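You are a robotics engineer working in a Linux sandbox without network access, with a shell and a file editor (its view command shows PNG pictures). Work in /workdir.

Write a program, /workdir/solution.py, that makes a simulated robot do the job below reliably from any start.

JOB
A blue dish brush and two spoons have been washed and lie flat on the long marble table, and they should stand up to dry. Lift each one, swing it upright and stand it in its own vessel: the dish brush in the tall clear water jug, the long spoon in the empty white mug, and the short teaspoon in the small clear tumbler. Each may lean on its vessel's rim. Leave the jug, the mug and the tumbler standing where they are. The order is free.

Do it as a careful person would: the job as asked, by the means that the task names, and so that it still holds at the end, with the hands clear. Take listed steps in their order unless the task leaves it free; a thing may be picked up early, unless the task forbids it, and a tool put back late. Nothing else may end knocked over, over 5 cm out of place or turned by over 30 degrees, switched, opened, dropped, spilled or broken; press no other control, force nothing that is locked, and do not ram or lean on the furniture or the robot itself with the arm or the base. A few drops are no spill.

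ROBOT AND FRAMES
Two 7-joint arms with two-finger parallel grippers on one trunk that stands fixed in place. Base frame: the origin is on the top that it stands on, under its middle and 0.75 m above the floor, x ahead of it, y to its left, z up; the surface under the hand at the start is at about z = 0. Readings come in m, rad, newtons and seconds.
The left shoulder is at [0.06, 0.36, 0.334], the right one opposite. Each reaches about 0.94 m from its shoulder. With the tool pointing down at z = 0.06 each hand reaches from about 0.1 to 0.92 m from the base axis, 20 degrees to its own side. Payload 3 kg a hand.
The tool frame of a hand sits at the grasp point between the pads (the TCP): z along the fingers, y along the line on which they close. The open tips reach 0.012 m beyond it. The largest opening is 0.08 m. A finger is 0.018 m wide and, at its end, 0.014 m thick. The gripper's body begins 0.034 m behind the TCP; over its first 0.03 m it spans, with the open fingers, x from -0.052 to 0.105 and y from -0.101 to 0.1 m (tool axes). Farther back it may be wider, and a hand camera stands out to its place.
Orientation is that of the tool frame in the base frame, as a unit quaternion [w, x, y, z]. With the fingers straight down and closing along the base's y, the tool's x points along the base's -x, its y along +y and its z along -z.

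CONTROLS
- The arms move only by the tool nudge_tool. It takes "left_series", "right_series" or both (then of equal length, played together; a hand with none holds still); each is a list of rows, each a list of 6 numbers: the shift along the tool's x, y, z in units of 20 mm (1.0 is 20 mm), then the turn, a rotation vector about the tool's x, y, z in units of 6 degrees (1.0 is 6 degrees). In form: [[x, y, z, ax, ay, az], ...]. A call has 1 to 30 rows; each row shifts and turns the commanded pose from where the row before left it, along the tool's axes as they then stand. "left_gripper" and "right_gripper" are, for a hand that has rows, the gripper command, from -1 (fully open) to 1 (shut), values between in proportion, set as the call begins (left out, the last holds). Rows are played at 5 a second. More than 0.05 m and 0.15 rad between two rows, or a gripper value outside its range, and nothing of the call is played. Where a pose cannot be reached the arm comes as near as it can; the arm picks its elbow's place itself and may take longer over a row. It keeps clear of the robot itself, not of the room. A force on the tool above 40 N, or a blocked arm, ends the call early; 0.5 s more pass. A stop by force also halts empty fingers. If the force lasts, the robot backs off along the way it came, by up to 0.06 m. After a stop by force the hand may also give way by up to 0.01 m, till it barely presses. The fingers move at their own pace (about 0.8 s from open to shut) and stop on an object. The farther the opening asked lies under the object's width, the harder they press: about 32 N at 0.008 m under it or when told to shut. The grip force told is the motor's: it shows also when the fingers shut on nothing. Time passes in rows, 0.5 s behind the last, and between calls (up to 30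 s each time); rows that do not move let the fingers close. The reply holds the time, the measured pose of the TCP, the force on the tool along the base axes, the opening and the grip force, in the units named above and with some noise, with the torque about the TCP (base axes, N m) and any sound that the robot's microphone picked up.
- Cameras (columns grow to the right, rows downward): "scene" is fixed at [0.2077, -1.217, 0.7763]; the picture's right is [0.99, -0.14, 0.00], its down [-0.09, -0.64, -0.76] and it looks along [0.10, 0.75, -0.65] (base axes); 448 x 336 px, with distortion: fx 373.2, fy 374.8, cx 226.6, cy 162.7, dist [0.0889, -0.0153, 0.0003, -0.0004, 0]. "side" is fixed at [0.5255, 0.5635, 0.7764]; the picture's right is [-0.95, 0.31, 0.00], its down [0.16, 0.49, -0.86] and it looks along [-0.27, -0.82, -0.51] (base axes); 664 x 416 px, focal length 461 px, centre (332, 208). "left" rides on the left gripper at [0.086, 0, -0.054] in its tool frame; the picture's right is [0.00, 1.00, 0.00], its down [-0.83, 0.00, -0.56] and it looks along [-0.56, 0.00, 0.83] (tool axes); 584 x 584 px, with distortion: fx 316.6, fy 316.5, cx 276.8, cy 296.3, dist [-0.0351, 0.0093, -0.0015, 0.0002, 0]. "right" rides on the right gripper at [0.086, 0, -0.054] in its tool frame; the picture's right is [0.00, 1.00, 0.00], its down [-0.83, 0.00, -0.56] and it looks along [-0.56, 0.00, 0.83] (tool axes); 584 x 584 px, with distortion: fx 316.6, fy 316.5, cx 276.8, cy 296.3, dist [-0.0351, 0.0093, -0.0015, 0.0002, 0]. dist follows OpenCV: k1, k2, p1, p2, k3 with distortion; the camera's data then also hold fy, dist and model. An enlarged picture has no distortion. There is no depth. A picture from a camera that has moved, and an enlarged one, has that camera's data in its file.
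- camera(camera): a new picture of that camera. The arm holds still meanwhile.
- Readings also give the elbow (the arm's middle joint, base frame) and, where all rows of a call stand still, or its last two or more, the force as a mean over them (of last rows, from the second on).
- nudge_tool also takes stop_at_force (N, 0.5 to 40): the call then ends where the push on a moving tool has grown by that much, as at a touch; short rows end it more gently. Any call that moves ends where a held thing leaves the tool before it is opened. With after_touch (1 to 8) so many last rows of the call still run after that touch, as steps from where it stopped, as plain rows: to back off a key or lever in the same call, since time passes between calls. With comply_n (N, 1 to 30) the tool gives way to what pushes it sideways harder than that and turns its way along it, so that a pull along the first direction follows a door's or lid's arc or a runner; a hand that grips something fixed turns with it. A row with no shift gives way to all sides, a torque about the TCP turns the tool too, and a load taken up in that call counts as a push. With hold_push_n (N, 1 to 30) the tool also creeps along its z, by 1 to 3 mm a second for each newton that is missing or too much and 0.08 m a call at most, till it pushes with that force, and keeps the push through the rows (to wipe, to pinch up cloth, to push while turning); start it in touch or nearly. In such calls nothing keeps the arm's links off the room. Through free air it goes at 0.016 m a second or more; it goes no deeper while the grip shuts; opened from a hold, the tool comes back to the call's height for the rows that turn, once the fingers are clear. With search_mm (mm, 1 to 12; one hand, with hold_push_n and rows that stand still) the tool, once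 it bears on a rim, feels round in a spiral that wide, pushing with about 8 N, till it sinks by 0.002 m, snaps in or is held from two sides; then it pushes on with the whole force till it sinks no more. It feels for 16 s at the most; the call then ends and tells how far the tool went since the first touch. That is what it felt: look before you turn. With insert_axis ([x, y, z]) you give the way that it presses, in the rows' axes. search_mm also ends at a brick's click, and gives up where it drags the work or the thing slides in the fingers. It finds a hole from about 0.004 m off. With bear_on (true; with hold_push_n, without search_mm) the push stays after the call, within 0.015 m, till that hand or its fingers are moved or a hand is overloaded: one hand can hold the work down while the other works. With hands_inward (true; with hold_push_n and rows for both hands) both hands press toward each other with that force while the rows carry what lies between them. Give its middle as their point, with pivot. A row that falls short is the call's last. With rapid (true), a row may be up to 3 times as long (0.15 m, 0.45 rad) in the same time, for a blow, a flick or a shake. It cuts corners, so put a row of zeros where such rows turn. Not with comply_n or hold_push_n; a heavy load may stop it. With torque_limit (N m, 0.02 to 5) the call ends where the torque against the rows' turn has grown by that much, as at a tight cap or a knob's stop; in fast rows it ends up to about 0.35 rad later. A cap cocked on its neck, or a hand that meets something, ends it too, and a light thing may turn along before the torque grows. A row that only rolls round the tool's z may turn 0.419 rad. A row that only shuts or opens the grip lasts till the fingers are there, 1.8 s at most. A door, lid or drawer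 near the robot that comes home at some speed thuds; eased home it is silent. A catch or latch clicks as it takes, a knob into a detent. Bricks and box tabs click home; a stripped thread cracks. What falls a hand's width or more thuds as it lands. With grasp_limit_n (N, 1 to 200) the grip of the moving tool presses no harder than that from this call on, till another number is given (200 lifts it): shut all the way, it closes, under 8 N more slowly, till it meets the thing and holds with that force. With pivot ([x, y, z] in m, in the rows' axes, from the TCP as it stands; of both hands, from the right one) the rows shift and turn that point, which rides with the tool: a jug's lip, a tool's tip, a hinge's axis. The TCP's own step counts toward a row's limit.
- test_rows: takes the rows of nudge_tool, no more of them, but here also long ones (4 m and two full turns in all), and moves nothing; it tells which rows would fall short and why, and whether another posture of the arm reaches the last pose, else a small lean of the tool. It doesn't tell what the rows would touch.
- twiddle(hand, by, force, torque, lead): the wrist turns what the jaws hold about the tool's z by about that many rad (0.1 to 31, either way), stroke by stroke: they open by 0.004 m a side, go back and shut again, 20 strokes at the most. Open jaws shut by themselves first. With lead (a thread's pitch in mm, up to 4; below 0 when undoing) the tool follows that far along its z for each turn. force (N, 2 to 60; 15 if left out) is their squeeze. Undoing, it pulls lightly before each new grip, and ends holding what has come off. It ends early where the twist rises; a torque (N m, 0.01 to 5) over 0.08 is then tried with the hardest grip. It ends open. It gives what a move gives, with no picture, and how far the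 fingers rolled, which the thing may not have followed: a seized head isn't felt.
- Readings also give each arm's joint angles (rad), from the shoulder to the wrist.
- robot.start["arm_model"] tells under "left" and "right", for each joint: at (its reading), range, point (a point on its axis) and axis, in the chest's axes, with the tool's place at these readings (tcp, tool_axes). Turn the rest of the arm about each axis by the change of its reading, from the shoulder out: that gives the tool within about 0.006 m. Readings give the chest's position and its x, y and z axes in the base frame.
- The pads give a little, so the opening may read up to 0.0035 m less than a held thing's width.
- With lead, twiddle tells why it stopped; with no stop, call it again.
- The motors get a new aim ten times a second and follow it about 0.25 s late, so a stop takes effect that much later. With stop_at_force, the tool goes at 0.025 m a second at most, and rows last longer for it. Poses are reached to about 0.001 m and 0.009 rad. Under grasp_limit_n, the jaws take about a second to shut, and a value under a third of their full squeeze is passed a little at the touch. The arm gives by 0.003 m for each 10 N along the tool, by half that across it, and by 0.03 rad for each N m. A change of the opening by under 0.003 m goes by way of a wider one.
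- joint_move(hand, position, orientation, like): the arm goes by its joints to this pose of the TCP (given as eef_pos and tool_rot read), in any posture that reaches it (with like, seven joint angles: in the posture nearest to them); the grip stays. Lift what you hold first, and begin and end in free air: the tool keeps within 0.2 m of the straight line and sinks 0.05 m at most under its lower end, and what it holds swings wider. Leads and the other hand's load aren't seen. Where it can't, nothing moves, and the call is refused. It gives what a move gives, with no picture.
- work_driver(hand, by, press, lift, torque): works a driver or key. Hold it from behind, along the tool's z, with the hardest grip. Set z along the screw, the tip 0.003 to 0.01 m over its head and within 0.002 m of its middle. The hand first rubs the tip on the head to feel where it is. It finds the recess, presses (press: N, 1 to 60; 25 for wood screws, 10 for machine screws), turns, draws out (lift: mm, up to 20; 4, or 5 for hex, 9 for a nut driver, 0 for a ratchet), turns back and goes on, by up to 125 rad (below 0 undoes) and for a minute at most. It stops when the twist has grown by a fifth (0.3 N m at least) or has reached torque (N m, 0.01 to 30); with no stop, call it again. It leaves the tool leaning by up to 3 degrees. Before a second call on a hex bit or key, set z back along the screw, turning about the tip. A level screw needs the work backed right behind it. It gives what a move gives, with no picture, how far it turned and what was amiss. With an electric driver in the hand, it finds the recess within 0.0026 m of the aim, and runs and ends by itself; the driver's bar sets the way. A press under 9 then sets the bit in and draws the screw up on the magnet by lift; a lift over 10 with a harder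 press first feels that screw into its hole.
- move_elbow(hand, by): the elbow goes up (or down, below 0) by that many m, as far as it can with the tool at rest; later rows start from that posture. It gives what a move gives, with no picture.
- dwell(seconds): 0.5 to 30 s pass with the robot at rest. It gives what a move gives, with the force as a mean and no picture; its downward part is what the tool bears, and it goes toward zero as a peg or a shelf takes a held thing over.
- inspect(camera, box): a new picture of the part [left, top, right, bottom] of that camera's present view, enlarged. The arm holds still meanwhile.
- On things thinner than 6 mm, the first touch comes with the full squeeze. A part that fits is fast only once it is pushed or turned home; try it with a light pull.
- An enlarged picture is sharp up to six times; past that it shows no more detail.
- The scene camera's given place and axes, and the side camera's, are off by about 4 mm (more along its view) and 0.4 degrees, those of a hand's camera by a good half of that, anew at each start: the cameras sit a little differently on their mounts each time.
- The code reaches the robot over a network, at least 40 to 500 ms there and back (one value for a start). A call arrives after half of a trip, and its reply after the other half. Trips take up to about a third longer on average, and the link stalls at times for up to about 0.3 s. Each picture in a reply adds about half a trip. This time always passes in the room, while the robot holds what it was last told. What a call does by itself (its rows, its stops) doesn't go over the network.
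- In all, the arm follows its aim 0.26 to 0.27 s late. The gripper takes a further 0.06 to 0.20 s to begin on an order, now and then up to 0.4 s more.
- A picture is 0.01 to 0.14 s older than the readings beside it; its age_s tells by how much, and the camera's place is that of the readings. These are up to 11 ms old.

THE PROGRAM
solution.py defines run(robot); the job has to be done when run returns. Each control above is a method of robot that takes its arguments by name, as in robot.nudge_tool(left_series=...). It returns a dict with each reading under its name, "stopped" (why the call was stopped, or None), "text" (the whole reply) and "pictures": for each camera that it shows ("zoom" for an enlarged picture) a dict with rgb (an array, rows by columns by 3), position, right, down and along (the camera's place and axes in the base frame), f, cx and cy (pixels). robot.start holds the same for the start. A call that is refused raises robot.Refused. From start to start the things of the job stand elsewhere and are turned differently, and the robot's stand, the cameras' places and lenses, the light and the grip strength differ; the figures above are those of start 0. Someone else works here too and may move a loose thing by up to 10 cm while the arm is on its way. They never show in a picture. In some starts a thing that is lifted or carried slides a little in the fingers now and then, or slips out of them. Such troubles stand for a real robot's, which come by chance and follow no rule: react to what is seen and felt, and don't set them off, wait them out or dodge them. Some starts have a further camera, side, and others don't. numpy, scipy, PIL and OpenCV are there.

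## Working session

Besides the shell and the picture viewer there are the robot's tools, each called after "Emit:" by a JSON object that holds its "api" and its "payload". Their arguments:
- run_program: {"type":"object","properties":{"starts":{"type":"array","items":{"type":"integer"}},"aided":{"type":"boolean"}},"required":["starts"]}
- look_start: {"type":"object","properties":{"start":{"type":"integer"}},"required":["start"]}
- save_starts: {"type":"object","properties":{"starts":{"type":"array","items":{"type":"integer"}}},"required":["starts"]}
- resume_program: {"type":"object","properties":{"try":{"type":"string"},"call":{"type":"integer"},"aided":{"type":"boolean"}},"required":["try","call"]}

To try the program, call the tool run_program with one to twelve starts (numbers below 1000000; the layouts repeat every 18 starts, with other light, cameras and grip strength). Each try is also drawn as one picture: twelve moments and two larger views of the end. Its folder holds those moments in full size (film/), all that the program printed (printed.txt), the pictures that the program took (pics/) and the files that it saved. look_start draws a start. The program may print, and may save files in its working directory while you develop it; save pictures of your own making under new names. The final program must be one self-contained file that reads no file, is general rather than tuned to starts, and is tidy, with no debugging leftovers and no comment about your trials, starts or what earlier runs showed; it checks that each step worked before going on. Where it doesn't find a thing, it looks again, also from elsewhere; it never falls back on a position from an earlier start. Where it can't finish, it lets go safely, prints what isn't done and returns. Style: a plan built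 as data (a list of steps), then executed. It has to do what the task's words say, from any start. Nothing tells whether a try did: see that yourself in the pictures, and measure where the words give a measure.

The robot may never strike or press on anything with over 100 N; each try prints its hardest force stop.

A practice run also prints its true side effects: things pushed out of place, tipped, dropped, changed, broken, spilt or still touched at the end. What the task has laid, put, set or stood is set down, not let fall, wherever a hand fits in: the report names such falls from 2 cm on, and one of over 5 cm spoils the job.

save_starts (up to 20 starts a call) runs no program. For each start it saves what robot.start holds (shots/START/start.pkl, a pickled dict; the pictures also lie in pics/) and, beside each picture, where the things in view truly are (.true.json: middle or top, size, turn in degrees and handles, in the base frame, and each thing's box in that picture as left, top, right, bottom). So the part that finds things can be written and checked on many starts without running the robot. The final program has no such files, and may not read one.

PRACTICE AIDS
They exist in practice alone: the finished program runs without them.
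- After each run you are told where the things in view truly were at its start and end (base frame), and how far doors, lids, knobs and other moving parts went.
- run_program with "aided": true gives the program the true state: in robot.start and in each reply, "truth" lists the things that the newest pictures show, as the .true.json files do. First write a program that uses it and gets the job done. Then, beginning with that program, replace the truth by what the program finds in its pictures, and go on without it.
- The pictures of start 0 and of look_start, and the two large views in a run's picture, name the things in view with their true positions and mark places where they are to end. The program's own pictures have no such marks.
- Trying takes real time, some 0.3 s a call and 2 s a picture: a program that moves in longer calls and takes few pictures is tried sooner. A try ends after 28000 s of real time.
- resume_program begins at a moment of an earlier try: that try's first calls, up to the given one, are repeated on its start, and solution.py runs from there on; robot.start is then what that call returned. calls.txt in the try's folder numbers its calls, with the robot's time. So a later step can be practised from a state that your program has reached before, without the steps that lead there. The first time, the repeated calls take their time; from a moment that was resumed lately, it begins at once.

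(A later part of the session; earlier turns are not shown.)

```bash
cd /workdir; ls; wc -l src/*
```

```text
an10.py
an11.py
an12.py
an13.py
an14.py
an15.py
an16.py
an17.py
an18.py
an19.py
an4.py
an5.py
an6.py
an7.py
an8.py
an9.py
bound.pkl
build.sh
data
draw.py
ds.py
ed.py
errs.py
fromlog.py
lay.py
mock.py
nt.sh
pics
rl.py
runs
shots
solution.py
src
src_v1
start0
tl.py
   192 src/body.py
    33 src/cam.py
    25 src/dev.py
    27 src/exp1.py
    19 src/exp10.py
    13 src/exp11.py
    16 src/exp2.py
    16 src/exp3.py
    80 src/exp4.py
    18 src/exp5.py
    26 src/exp6.py
    25 src/exp7.py
    46 src/exp8.py
    17 src/exp9.py
    40 src/expb.py
    30 src/expc.py
    51 src/expp.py
    17 src/expu.py
    23 src/eyes_truth.py
   470 src/job.py
   101 src/kin.py
    27 src/main.py
   227 src/plan.py
   132 src/rig.py
    26 src/room.py
   102 src/sight.py
    59 src/things.py
  1858 total
```

```bash
cd /workdir; cat src/kin.py src/cam.py src/body.py src/rig.py src/things.py
```

```text
from collections import namedtuple
from functools import cache
from itertools import product

import cv2
import numpy as np
from scipy.sparse import csr_matrix
from scipy.sparse.csgraph import connected_components, dijkstra
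from scipy.spatial.transform import Rotation

# ---------------------------------------------------------------- kinematics
# The right arm is modelled; the left one is its mirror image.
SHOULDER = np.array([0.06, -0.36, 0.334])
MIRROR = {'left': np.array([1., -1, 1]), 'right': np.ones(3)}
UPPER, FORE, CRANK, WRIST, HAND = 0.316, 0.384, 0.0825, 0.088, 0.207
LINKS = [(0, 0, 0), (0, 0, -1), (0, UPPER, 1), (CRANK, 0, 1), (-CRANK, FORE, -1), (0, 0, 1), (WRIST, 0, 1)]
SIGN = np.array([1, 1, 1, -1, 1, -1, 1.])
ZERO = np.array([0, 0, 0, 0, 0, np.pi, 0])
LOW = np.array([-2.862, -1.727, -2.862, 0.105, -2.862, -0.575, -3.647])
HIGH = np.array([2.862, 1.727, 2.862, 3.036, 2.862, 3.124, 2.076])


def unit(v):
    v = np.asarray(v, float)
    return v / (np.linalg.norm(v, axis=-1, keepdims=True) + 1e-12)


def dot(a, b):
    return np.einsum('...i,...i', a, b)


def link_frames(arm, q):
    """Axes (n, 8, 3, 3) and origins (n, 8, 3) of the seven links and the tool."""
    angle = np.atleast_2d(q) * SIGN + ZERO
    n = len(angle)
    x, y, z = (np.tile(e, (n, 1)) for e in np.eye(3))
    p = np.tile(SHOULDER, (n, 1))
    axes, origins = np.empty((n, 8, 3, 3)), np.empty((n, 8, 3))
    for i, (a, d, twist) in enumerate(LINKS):
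        if twist:
            y, z = twist * z, -twist * y
        p = p + a * x + d * z
        c, s = np.cos(angle[:, i:i + 1]), np.sin(angle[:, i:i + 1])
        x, y = c * x + s * y, c * y - s * x
        axes[:, i], origins[:, i] = np.stack([x, y, z], -1), p
    axes[:, 7], origins[:, 7] = np.stack([-x, -y, z], -1) * MIRROR[arm], p + HAND * z
    return axes * MIRROR[arm][:, None], origins * MIRROR[arm]


def tool_pose(arm, q):
    axes, origins = link_frames(arm, q)
    return axes[0, 7], origins[0, 7]


def postures(arm, rot, pos, rolls):
    """Joint angles (n, m, 4, 7) for n tool poses and m last-joint angles; NaN where there are none."""
    rot = np.reshape(rot, (-1, 1, 1, 3, 3)) * np.outer(MIRROR[arm], MIRROR[arm])
    pos = np.reshape(pos, (-1, 1, 1, 3)) * MIRROR[arm]
    rolls = np.broadcast_to(rolls, (len(rot), np.shape(rolls)[-1]))[:, :, None]
    q7 = rolls
    c7, s7 = np.cos(q7)[..., None], np.sin(q7)[..., None]
    x7, y7, z7 = -rot[..., 0], -rot[..., 1], rot[..., 2]
    x6, z6 = c7 * x7 - s7 * y7, s7 * x7 + c7 * y7
    reach = pos - HAND * z7 - WRIST * x6 - SHOULDER
    upper, fore = np.hypot(UPPER, CRANK), np.hypot(FORE, CRANK)
    with np.errstate(invalid='ignore', divide='ignore'):
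        inner = np.arccos((upper ** 2 + fore ** 2 - dot(reach, reach)) / (2 * upper * fore))
        q4 = inner + np.arctan2(UPPER, CRANK) + np.arctan2(FORE, CRANK) - 2 * np.pi
        c4, s4 = np.cos(q4), np.sin(q4)
        along, across = FORE + UPPER * c4 - CRANK * s4, CRANK * c4 + UPPER * s4 - CRANK
        u, v = dot(reach, x6), -dot(reach, z7)
        q6 = np.arctan2(u, v) + np.array([1, 1, -1, -1]) * np.arccos(along / np.hypot(u, v))
        c6, s6 = np.cos(q6)[..., None], np.sin(q6)[..., None]
        z5, x5 = s6 * x6 - c6 * z7, c6 * x6 + s6 * z7
        x4 = (reach - along[..., None] * z5) / across[..., None]
        z4 = np.cross(x4, z5)
        q5 = np.arctan2(-dot(x5, z4), dot(x5, x4))
        x3, z3 = c4[..., None] * x4 - s4[..., None] * z5, s4[..., None] * x4 + c4[..., None] * z5
        flip = np.array([1, -1, 1, -1])
        q1 = np.arctan2(flip * z3[..., 1], flip * z3[..., 0])
        q2 = flip * np.arccos(np.clip(z3[..., 2], -1, 1))
        z2 = np.stack([-np.sin(q1), np.cos(q1), 0 * q1], -1)
        q3 = np.arctan2(dot(x3, z2), dot(x3, np.cross(z2, z3)))
        q = (np.stack(np.broadcast_arrays(q1, q2, q3, q4, q5, q6, q7), -1) - ZERO) * SIGN
        middle = (LOW + HIGH) / 2
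        q = (q - middle + np.pi) % (2 * np.pi) - np.pi + middle
        q[~((q >= LOW) & (q <= HIGH)).all(-1)] = np.nan
    return q


def follow(arm, q, rot, pos):
    """The postures nearest to q (n, 7) that have these n tool poses; NaN where there is none nearby."""
    for _ in range(5):
        axes, origins = link_frames(arm, q)
        spin = axes[:, :7, :, 2] * SIGN[:, None] * MIRROR[arm][1]
        effect = np.concatenate([np.cross(spin, origins[:, 7:] - origins[:, :7]), 0.3 * spin], -1)
        miss = np.c_[pos - origins[:, 7], 0.15 * np.cross(axes[:, 7], rot, axis=1).sum(-1)]
        q = q + (effect @ np.linalg.solve(np.swapaxes(effect, 1, 2) @ effect + 1e-4 * np.eye(6), miss[..., None]))[..., 0]
    return np.where(np.abs(miss).max(-1, keepdims=True) < 0.001, q, np.nan)




# ---------------------------------------------------------------- cameras
class View:
    """One picture with the place and lens of its camera."""

    def __init__(self, picture):
        self.rgb = np.asarray(picture['rgb'])
        self.eye = np.array(picture['position'], float)
        self.axes = Rotation.from_matrix(np.array([picture[k] for k in ('right', 'down', 'along')], float).T).as_matrix()
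        self.focal = np.array([picture['f'], picture.get('fy', picture['f'])], float)
        self.centre = np.array([picture['cx'], picture['cy']], float)
        self.dist = np.array(picture.get('dist', np.zeros(5)), float)

    def project(self, points):
        local = (np.asarray(points) - self.eye) @ self.axes
        depth = np.maximum(local[..., 2], 1e-3)
        x, y = local[..., 0] / depth, local[..., 1] / depth
        k1, k2, p1, p2, k3 = self.dist
        r2 = np.minimum(x * x + y * y, 2.5)
        radial = 1 + r2 * (k1 + r2 * (k2 + r2 * k3))
        bent = np.stack([x * radial + 2 * p1 * x * y + p2 * (r2 + 2 * x * x),
                         y * radial + 2 * p2 * x * y + p1 * (r2 + 2 * y * y)], -1)
        return np.where(local[..., 2:] > 1e-3, np.clip(bent * self.focal + self.centre, -3e4, 3e4), -1e4)

    def rays(self, pixels):
        matrix = np.array([[self.focal[0], 0, self.centre[0]], [0, self.focal[1], self.centre[1]], [0, 0, 1]])
        flat = cv2.undistortPoints(np.reshape(pixels, (-1, 1, 2)).astype(float), matrix, self.dist).reshape(-1, 2)
        return np.c_[flat, np.ones(len(flat))] @ self.axes.T

    def on_level(self, pixels, height):
        rays = self.rays(pixels)
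        return self.eye + rays * ((height - self.eye[2]) / rays[:, 2:])


# ---------------------------------------------------------------- the robot's body and the room
def beads(link, start, end, radius, count=2):
    return [(link, *p, radius) for p in np.linspace(start, end, count)]


# Balls that fill the links and the hand: link, place in its frame, radius.
BALLS = np.array(
    beads(0, (0, -0.03, 0), (0, -0.075, 0), 0.058) + beads(0, (0, -0.04, -0.06), (0, -0.01, -0.11), 0.058)
    + beads(1, (0, 0, 0.03), (0, 0, 0.075), 0.058) + beads(1, (0, -0.06, 0.04), (0, -0.12, 0.005), 0.058)
    + beads(1, (0, -0.17, 0), (0, -0.22, 0), 0.06) + beads(2, (0.01, 0.005, -0.06), (0.05, 0.035, -0.03), 0.056)
    + beads(2, (0.0825, 0.02, 0), (0.0825, 0.06, 0), 0.057) + beads(3, (0, 0, 0.02), (0, 0, 0.06), 0.057)
    + beads(3, (-0.04, 0.03, 0.035), (-0.08, 0.065, 0), 0.057) + beads(4, (0, 0, -0.27), (0, 0.005, -0.22), 0.058)
    + beads(4, (0, 0.04, -0.185), (0, 0.04, -0.185), 0.05, 1) + beads(4, (0, 0.075, -0.145), (0, 0.09, -0.055), 0.036, 4)
    + beads(4, (0, 0.035, 0), (0, 0.08, 0), 0.054) + beads(5, (0, 0, 0.005), (0.045, 0, 0.005), 0.053)
    + beads(5, (0.088, 0.04, 0), (0.088, -0.012, 0), 0.05) + beads(6, (0, 0, 0.06), (0, 0, 0.085), 0.048)
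    + beads(6, (-0.015, -0.04, 0.08), (-0.013, -0.072, 0.086), 0.025)
    + beads(6, (0.015, -0.04, 0.08), (0.013, -0.072, 0.086), 0.025)
    + beads(7, (0, -0.082, -0.052), (0, 0.082, -0.052), 0.022, 9) + beads(7, (0, -0.075, -0.08), (0, 0.075, -0.08), 0.028, 7)
    + beads(7, (0, -0.068, -0.1), (0, 0.068, -0.1), 0.03, 5)
    + beads(7, (-0.035, -0.015, -0.07), (-0.035, 0.015, -0.07), 0.022)
    + beads(7, (-0.035, -0.015, -0.1), (-0.035, 0.015, -0.1), 0.022)
    + beads(7, (0.035, 0, -0.1), (0.07, 0, -0.075), 0.013, 3) + beads(7, (0.089, 0, -0.06), (0.089, 0, -0.06), 0.022, 1))
# Rods (one end, the other, radius): the mast with its foot and head, and what the arms keep out of round their feet.
MAST = [((0.007, 0, 0), (-0.163, 0, 0.81), 0.019), ((-0.163, 0, 0.81), (-0.163, 0, 1.1), 0.05),
        ((-0.1, 0, 0.088), (0.06, 0, 0.088), 0.03), ((0, 0, -0.1), (0, 0, 0.015), 0.045)]
MAST_LEAN = 0.21
FEET = [((0.062, y, 0.092), (-0.01, y, 0.087), 0.104) for y in (-0.36, 0.36)]
SWAY = np.array([1, 1.2, 0.9, 1, 0.6, 0.6, 0.35])  # how much each joint moves the arm
OTHER = {'left': 'right', 'right': 'left'}


def finger_balls(width):
    return np.array([ball for side in (-1, 1) for ball in
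                     beads(7, (0, side * (width / 2 + 0.007), 0.003), (0, side * (width / 2 + 0.015), -0.025), 0.0105, 3)])


def ball_places(arm, q, balls):
    axes, origins = link_frames(arm, q)
    link = balls[:, 0].astype(int)
    return sum(axes[..., k][:, link] * balls[:, k + 1, None] for k in range(3)) + origins[:, link]


def rod_distance(points, start, end):
    span, offset = np.subtract(end, start), points - start
    share = np.clip(offset @ span / (span @ span + 1e-12), 0, 1)
    return np.sqrt(np.maximum(dot(offset, offset) - share * (2 * offset @ span - share * (span @ span)), 0))


def cross_distance(first, second):
    square = dot(first, first)[..., None] + dot(second, second)[..., None, :] - 2 * first @ np.swapaxes(second, -1, -2)
    return np.sqrt(np.maximum(square, 0))


def block(centre, top, radius=0.0, half=(0.0, 0.0), yaw=0.0, hole=-1.0):
    """An upright solid on the table: a rectangle, grown by a radius, with a round hole if need be."""
    return np.array([centre[0], centre[1], top, radius, half[0], half[1], yaw, hole])


def block_distance(points, solid):
    x, y, top, radius, half_x, half_y, yaw, hole = solid
    dx, dy = points[..., 0] - x, points[..., 1] - y
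    along = np.maximum(np.abs(dx * np.cos(yaw) + dy * np.sin(yaw)) - half_x, 0)
    across = np.maximum(np.abs(dy * np.cos(yaw) - dx * np.sin(yaw)) - half_y, 0)
    far, over = np.sqrt(along ** 2 + across ** 2), points[..., 2] - top
    out = np.maximum(far - radius, hole - far)
    return np.sqrt(np.maximum(out, 0) ** 2 + np.maximum(over, 0) ** 2) + np.minimum(np.maximum(out, over), 0)


class Space:
    """Where one arm, with what it holds, may be. All gaps are in metres beyond the margin that is kept."""

    def __init__(self, arm, q, other_q, table, solids, width, load, shunned):
        self.arm, self.q, self.table, self.solids, self.shunned = arm, q, table, solids, shunned
        parts = [BALLS, finger_balls(width)] + ([] if load is None else [np.c_[np.full(len(load), 7), load]])
        self.balls = np.vstack(parts)
        self.link, self.radius = self.balls[:, 0], self.balls[:, 4]
        self.tips = np.arange(len(self.balls)) >= len(BALLS)
        self.load = np.arange(len(self.balls)) >= len(BALLS) + len(parts[1])
        self.other = ball_places(OTHER[arm], other_q, BALLS)[0]

    def fixed_gap(self, places, which, margin):
        """Gap of some of the balls to all that stands still."""
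        radius, hand = self.radius[which], self.link[which] == 7
        near = np.where(hand, margin, np.where(self.link[which] >= 5, margin + 0.008, margin + 0.02))
        low, high = self.table.bounds
        gap = np.minimum(places - low, high - places)[..., :2].min(-1) - np.maximum(near, 0.015)
        gap = np.minimum(gap, high[2] - places[..., 2])
        gap = np.minimum(gap, places[..., 2] - np.where(self.tips[which], 3 * margin - 0.04, 2 * near - margin - 0.004))
        low, high = places.min((0, 1), initial=9), places.max((0, 1), initial=-9)
        for solid in self.solids:
            if block_distance((low + high) / 2, solid) < np.linalg.norm(high - low) / 2 + 0.1:
                gap = np.minimum(gap, block_distance(places, solid) - near)
        for start, end, thick in MAST:
            gap = np.minimum(gap, rod_distance(places, start, end) - thick - near + np.where(hand, 0.004, 0))
        free = (self.link[which] >= 2) & ~self.load[which]
        for start, end, thick in FEET:
            gap = np.minimum(gap, np.where(free, rod_distance(places, start, end) - thick - near + 0.008, 1))
        return (gap - radius).min(-1)

    def hand_gap(self, rot, pos, margin):
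        which = self.link == 7
        places = self.balls[which, 1:4] @ np.swapaxes(rot, 1, 2) + pos[:, None]
        return self.fixed_gap(places, which, margin)

    def gap(self, q, margin):
        places = ball_places(self.arm, q, self.balls)
        gap = self.fixed_gap(places[:, self.link >= 1], self.link >= 1, margin)
        pairs = [(self.link <= 1, self.link >= 5, 0.03), ((self.link >= 2) & (self.link <= 4), self.link == 7, 0.012)]
        for first, second, keep in pairs:
            apart = cross_distance(places[:, first], places[:, second]) - self.radius[first, None] - self.radius[second]
            gap = np.minimum(gap, apart.min((1, 2)) - keep)
        apart = cross_distance(places, self.other) - self.radius[:, None] - BALLS[:, 4]
        gap = np.minimum(gap, apart.min((1, 2)) - 0.035)
        x, y, z = places[:, self.link <= 5].T
        before_mast, own_side = self.table.facing * (x + MAST_LEAN * z), -MIRROR[self.arm][1] * y
        gap = np.minimum(gap, np.maximum(before_mast, own_side).min(0) + 0.02)
        return gap

    def care(self, q, ceiling):
        """How well a load is carried: hanging down, low, and over open table, where it can be had again should it slip."""
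        if not self.load.any():
            return np.ones((len(q), 1))
        places, solids = ball_places(self.arm, q, self.balls[self.load]), np.array(self.solids)
        middle, pointing_down = places.mean(1), -link_frames(self.arm, q)[0][:, 7, 2, 2]
        off_boxes = np.min([block_distance(middle * [1, 1, 0], solid) for solid in solids[solids[:, 4:6].min(1) > 0]], 0)
        return np.stack([0.2 * (pointing_down - 0.65), ceiling - places[..., 2].min(1), self.table.inset(middle) - 0.1, off_boxes - 0.06], -1)

    def route(self, start, goal, margin, leeway, rng):
        """Joint-space corners from start to goal, or None. What is asked of the way shrinks toward an end that lacks it."""
        ends = np.array([start, goal])
        ceiling = ball_places(self.arm, ends, self.balls[self.load])[..., 2].min(1, initial=1).max() + 0.07

        def gaps(q):
            return np.c_[self.gap(q, margin), self.care(q, ceiling) + leeway]

        lack = np.minimum(gaps(ends) - 0.004, 0)

        def free(q):
            closeness = np.clip(1.3 - np.linalg.norm(q[:, None] - ends, axis=-1) / 0.6, 0, 1)
            return (gaps(q) >= (lack * closeness[..., None]).min(1)).all(1)

        def clear(a, b):
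            line = np.linspace(a, b, int(np.abs(a - b).max() / 0.035) + 2)
            return free(line[2::6]).all() and free(line).all()

        if clear(start, goal):
            return [start, goal]
        nodes, known = ends, {(0, 1): False}
        for spread in np.linspace(0.3, 1.2, 14):
            share = np.clip(rng.uniform(-0.25, 1.25, (400, 1)), 0, 1)
            new = start + share * (goal - start)
            if len(nodes) > 200:
                parts = connected_components(csr_matrix(length), directed=False)[1]
                crowding = (apart < 1.0).sum(1) * np.bincount(parts)[parts] ** 0.5
                new = nodes[rng.choice(len(nodes), 400, p=(1 / crowding) / (1 / crowding).sum())]
            new = np.clip(new + spread * rng.uniform(0.3, 1, (400, 1)) * rng.normal(size=(400, 7)), LOW + 0.16, HIGH - 0.16)
            nodes = np.vstack([nodes, new[free(new)][:120]])
            apart = cross_distance(nodes * SWAY, nodes * SWAY)
            length = np.where(apart <= np.sort(apart, axis=1)[:, :15].max(1, keepdims=True), 0.01 + apart + apart ** 2, 0)
            for _ in range(120):
                for (i, j), good in known.items():
                    length[i, j] = length[j, i] = good * apart[i, j]
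                before = dijkstra(csr_matrix(length), directed=False, indices=1, return_predecessors=True)[1]
                if before[0] < 0:
                    break
                chain = [0]
                while chain[-1] != 1:
                    chain.append(before[chain[-1]])
                for edge in zip(chain, chain[1:]):
                    if edge not in known:
                        known[edge] = known[edge[::-1]] = clear(*nodes[list(edge)])
                if all(known[edge] for edge in zip(chain, chain[1:])):
                    return shortened(list(nodes[chain]), clear, rng)
        return None


def shortened(path, clear, rng):
    """A joint-space path with its corners cut where that is clear."""
    for _ in range(40):
        (i, u), (j, v) = ((int(t), t % 1) for t in np.sort(rng.uniform(0, len(path) - 1, 2)))
        a, b = path[i] + u * (path[i + 1] - path[i]), path[j] + v * (path[j + 1] - path[j])
        if i < j and clear(a, b):
            path = path[:i + 1] + [a, b] + path[j + 1:]
    index = 0
    while index + 2 < len(path):
        if clear(path[index], path[index + 2]):
            del path[index + 1]
        else:
            index += 1
    return path


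# ---------------------------------------------------------------- driving the arms
CAMERA_PLACE = np.array([0.086, 0, -0.054])
CAMERA_AXES = np.array([[0, 1, 0], [-0.8275, 0, -0.5613], [-0.5613, 0, 0.8275]]).T
ROLLS = np.linspace(LOW[6] + 0.12, HIGH[6] - 0.12, 32)
TRAVEL, CLOSE = 0.03, 0.006
UP = np.array([0., 0, 1])


class Setback(Exception):
    """A step did not work as planned; it may be tried anew."""


def heading(yaw):
    return np.stack([np.cos(yaw), np.sin(yaw), np.zeros_like(yaw)], -1)


def ring(radius, count):
    return radius * heading(np.arange(count) * 2 * np.pi / count)


def turned(axis, angle):
    return Rotation.from_rotvec(np.asarray(axis) * np.asarray(angle)[..., None]).as_matrix()


def camera_pose(eye, target, down):
    """The tool pose that puts the hand camera at eye, looking at target, with the picture's down toward down."""
    along = unit(np.subtract(target, eye))
    down = unit(down - dot(down, along)[..., None] * along)
    rot = np.stack([np.cross(down, along), down, along], -1) @ CAMERA_AXES.T
    return rot, eye - rot @ CAMERA_PLACE


def blend(first, second, count):
    """So many poses on the straight way from the first pose to the second, which is the last of them."""
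    share = np.arange(1, count + 1)[:, None] / count
    swing = Rotation.from_matrix(first[0].T @ second[0]).as_rotvec()
    return list(zip(first[0] @ Rotation.from_rotvec(share * swing).as_matrix(), first[1] + share * (second[1] - first[1])))


def slack(q):
    return np.minimum(q - LOW, HIGH - q).min(-1)


class Rig:
    """The robot with its latest readings."""

    def __init__(self, robot):
        self.robot, self.state = robot, dict(robot.start)
        self.aim = {arm: self.pose(arm) for arm in OTHER}
        self.rng = np.random.default_rng(0)

    def q(self, arm):
        return np.array(self.state[arm + '_joint angles'])

    def pose(self, arm):
        rot = Rotation.from_quat(np.roll(self.state[arm + '_tool_rot'], -1)).as_matrix()
        return rot, np.array(self.state[arm + '_eef_pos'])

    def width(self, arm):
        return self.state[arm + '_grip_width']

    def picture(self, camera):
        return self.robot.camera(camera=camera)['pictures'][camera]

    def rows(self, arm, poses):
        rows, (rot, pos) = [], self.aim[arm]
        for next_rot, next_pos in poses:
            swing = Rotation.from_matrix(rot.T @ next_rot).as_rotvec()
            rows.append(np.r_[rot.T @ (next_pos - pos) / 0.02, swing / np.radians(6)].tolist())
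            rot, pos = next_rot, next_pos
        return rows

    def steps(self, arm, corners, step):
        poses, last = [], self.aim[arm]
        for corner in corners:
            swing = Rotation.from_matrix(last[0].T @ corner[0]).magnitude()
            poses += blend(last, corner, int(max(np.linalg.norm(corner[1] - last[1]) / step, swing / 0.08)) + 1)
            last = corner
        return poses

    def reaches(self, arm, corners):
        reply = self.robot.test_rows(**{arm + '_series': self.rows(arm, self.steps(arm, corners, 0.04)[:30])})
        return 'fall short' not in reply['text']

    def slide(self, arm, corners, step=0.02, **options):
        """Moves the tool in straight lines through these poses; tells why it stopped early, if it did."""
        poses = self.steps(arm, corners, step)
        for first in range(0, len(poses), 30):
            part = poses[first:first + 30]
            self.state = self.robot.nudge_tool(**{arm + '_series': self.rows(arm, part)}, **options)
            self.aim[arm] = self.pose(arm) if self.state['stopped'] else part[-1]
            if self.state['stopped'] or np.linalg.norm(self.pose(arm)[1] - part[-1][1]) > 0.01:
                return self.state['stopped'] or 'it fell short'
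        return None

    def grip(self, arm, width, squeeze=200):
        orders = {arm + '_series': [[0] * 6] * 3, arm + '_gripper': float(np.clip(1 - width / 0.04, -1, 1))}
        self.state = self.robot.nudge_tool(**orders, grasp_limit_n=squeeze)
        if self.state['stopped']:
            self.aim[arm] = self.pose(arm)

    def hop(self, arm, q):
        """Moves the arm by its joints; tells why it stopped early, if it did."""
        rot, pos = tool_pose(arm, q)
        orientation = np.roll(Rotation.from_matrix(rot).as_quat(), 1)
        try:
            self.state = self.robot.joint_move(hand=arm, position=pos.tolist(), orientation=orientation.tolist(), like=q.tolist())
        except self.robot.Refused:
            return self.slide(arm, [(rot, pos)], 0.03) if self.reaches(arm, [(rot, pos)]) else 'it found no way'
        self.aim[arm] = self.pose(arm) if self.state['stopped'] else (rot, pos)
        return self.state['stopped']

    def travel(self, space, goal, check):
        """Takes the arm to these joint angles in short hops, with a check after each, planning anew where it strays."""
        arm = space.arm
        for _ in range(3):
            paths = (space.route(self.q(arm), goal, *demand, self.rng) for demand in ((TRAVEL, 0), (TRAVEL, 0.06), (TRAVEL / 2, 0.15)))
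            path = next(filter(None, paths), None)
            if path is None:
                raise Setback(f'there is no clear way for the {arm} arm')
            hops = [q for a, b in zip(path, path[1:]) for q in np.linspace(a, b, int(np.abs(a - b).max() / 0.45) + 2)[1:]]
            for q in hops:
                check(self.hop(arm, q))
                if np.abs(np.subtract(*ball_places(arm, [q, self.q(arm)], BALLS[BALLS[:, 0] >= 2]))).max() > 0.03:
                    break
            else:
                return
        raise Setback(f'the {arm} arm does not keep to its way')


# ---------------------------------------------------------------- the things of the job
# A utensil's frame: x toward its bowl or head, z up as it lies, the origin on the table under its middle.
# spine: place along x, half width, height of the middle, half thickness. grips: distances from the handle's end, best first.
# pinch: a squeeze that holds it, but lets it swing under its own weight.
Utensil = namedtuple('Utensil', 'spine grips opening pinch')
SPOON_SPINE = np.array([
    (-0.0945, 0.003, 0.003, 0.002), (-0.090, 0.0057, 0.003, 0.002), (-0.070, 0.0057, 0.003, 0.002), (-0.050, 0.0052, 0.005, 0.002),
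    (-0.030, 0.0045, 0.009, 0.002), (0.000, 0.0035, 0.015, 0.002), (0.025, 0.0028, 0.017, 0.002), (0.032, 0.004, 0.015, 0.002),
    (0.037, 0.0105, 0.012, 0.004), (0.046, 0.0168, 0.009, 0.006), (0.062, 0.0197, 0.007, 0.007), (0.078, 0.0165, 0.009, 0.006),
    (0.089, 0.0100, 0.012, 0.003), (0.0945, 0.002, 0.014, 0.002)])
BRUSH_SPINE = np.array([
    (-0.124, 0.004, 0.007, 0.004), (-0.115, 0.011, 0.007, 0.007), (-0.080, 0.012, 0.009, 0.008), (-0.045, 0.011, 0.014, 0.008),
    (0.000, 0.009, 0.024, 0.007), (0.025, 0.008, 0.029, 0.006), (0.050, 0.009, 0.033, 0.006), (0.075, 0.011, 0.033, 0.006),
    (0.084, 0.019, 0.020, 0.019), (0.099, 0.025, 0.020, 0.019), (0.114, 0.019, 0.020, 0.019), (0.124, 0.005, 0.015, 0.012)])
UTENSILS = {'dish brush': Utensil(BRUSH_SPINE, (0.025, 0.018), 0.046, 6),
            'spoon': Utensil(SPOON_SPINE, (0.036, 0.022), 0.036, 5),
            'teaspoon': Utensil(SPOON_SPINE * 0.74, (0.028, 0.017), 0.032, 2)}
# Heights of the rim and the floor, radii of the opening and the body, the handle's reach from the axis.
Vessel = namedtuple('Vessel', 'top floor inner outer handle')
VESSELS = {'water jug': Vessel(0.21, 0.008, 0.047, 0.061, 0.115), 'mug': Vessel(0.095, 0.01, 0.036, 0.04, 0.078),
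           'tumbler': Vessel(0.092, 0.014, 0.036, 0.04, 0.0)}
Spot = namedtuple('Spot', 'centre yaw')


def length_of(name):
    return np.ptp(UTENSILS[name].spine[:, 0])


def section(name, back):
    """A utensil's middle line, half width and half thickness at this distance from its handle's end."""
    spine = UTENSILS[name].spine
    along = spine[0, 0] + np.asarray(back)
    wide, high, thick = (np.interp(along, spine[:, 0], spine[:, k]) for k in (1, 2, 3))
    return np.stack([along, 0 * along, high], -1), wide, thick


def sections(name, count):
    return section(name, np.linspace(0, length_of(name), count))


def solids_of(name, spot):
    if name in VESSELS:
        vessel = VESSELS[name]
        wall = block(spot.centre, vessel.top, vessel.outer, hole=vessel.inner)
        if spot.yaw is None or not vessel.handle:
            return [wall, block(spot.centre, 0.9 * vessel.top, max(vessel.handle, vessel.outer))]
        reach = (vessel.handle - 0.012) / 2
        return [wall, block(spot.centre, 0.85 * vessel.top, vessel.outer),
                block(spot.centre + reach * heading(spot.yaw), 0.9 * vessel.top, 0.012, (reach, 0), spot.yaw)]
    spine = UTENSILS[name].spine
    return [block(spot.centre, (spine[:, 2] + spine[:, 3]).max(), spine[:, 1].max(), (0.8 * spine[-1, 0], 0), spot.yaw)]


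def stood_solid(name, vessel, centre):
    """What a utensil can take up in its vessel, whichever way it leans."""
    slant = np.hypot(vessel.top - vessel.floor, 1.5 * vessel.inner)
    return block(centre, vessel.floor + length_of(name), vessel.inner * (1.5 * length_of(name) / slant - 0.5))
```

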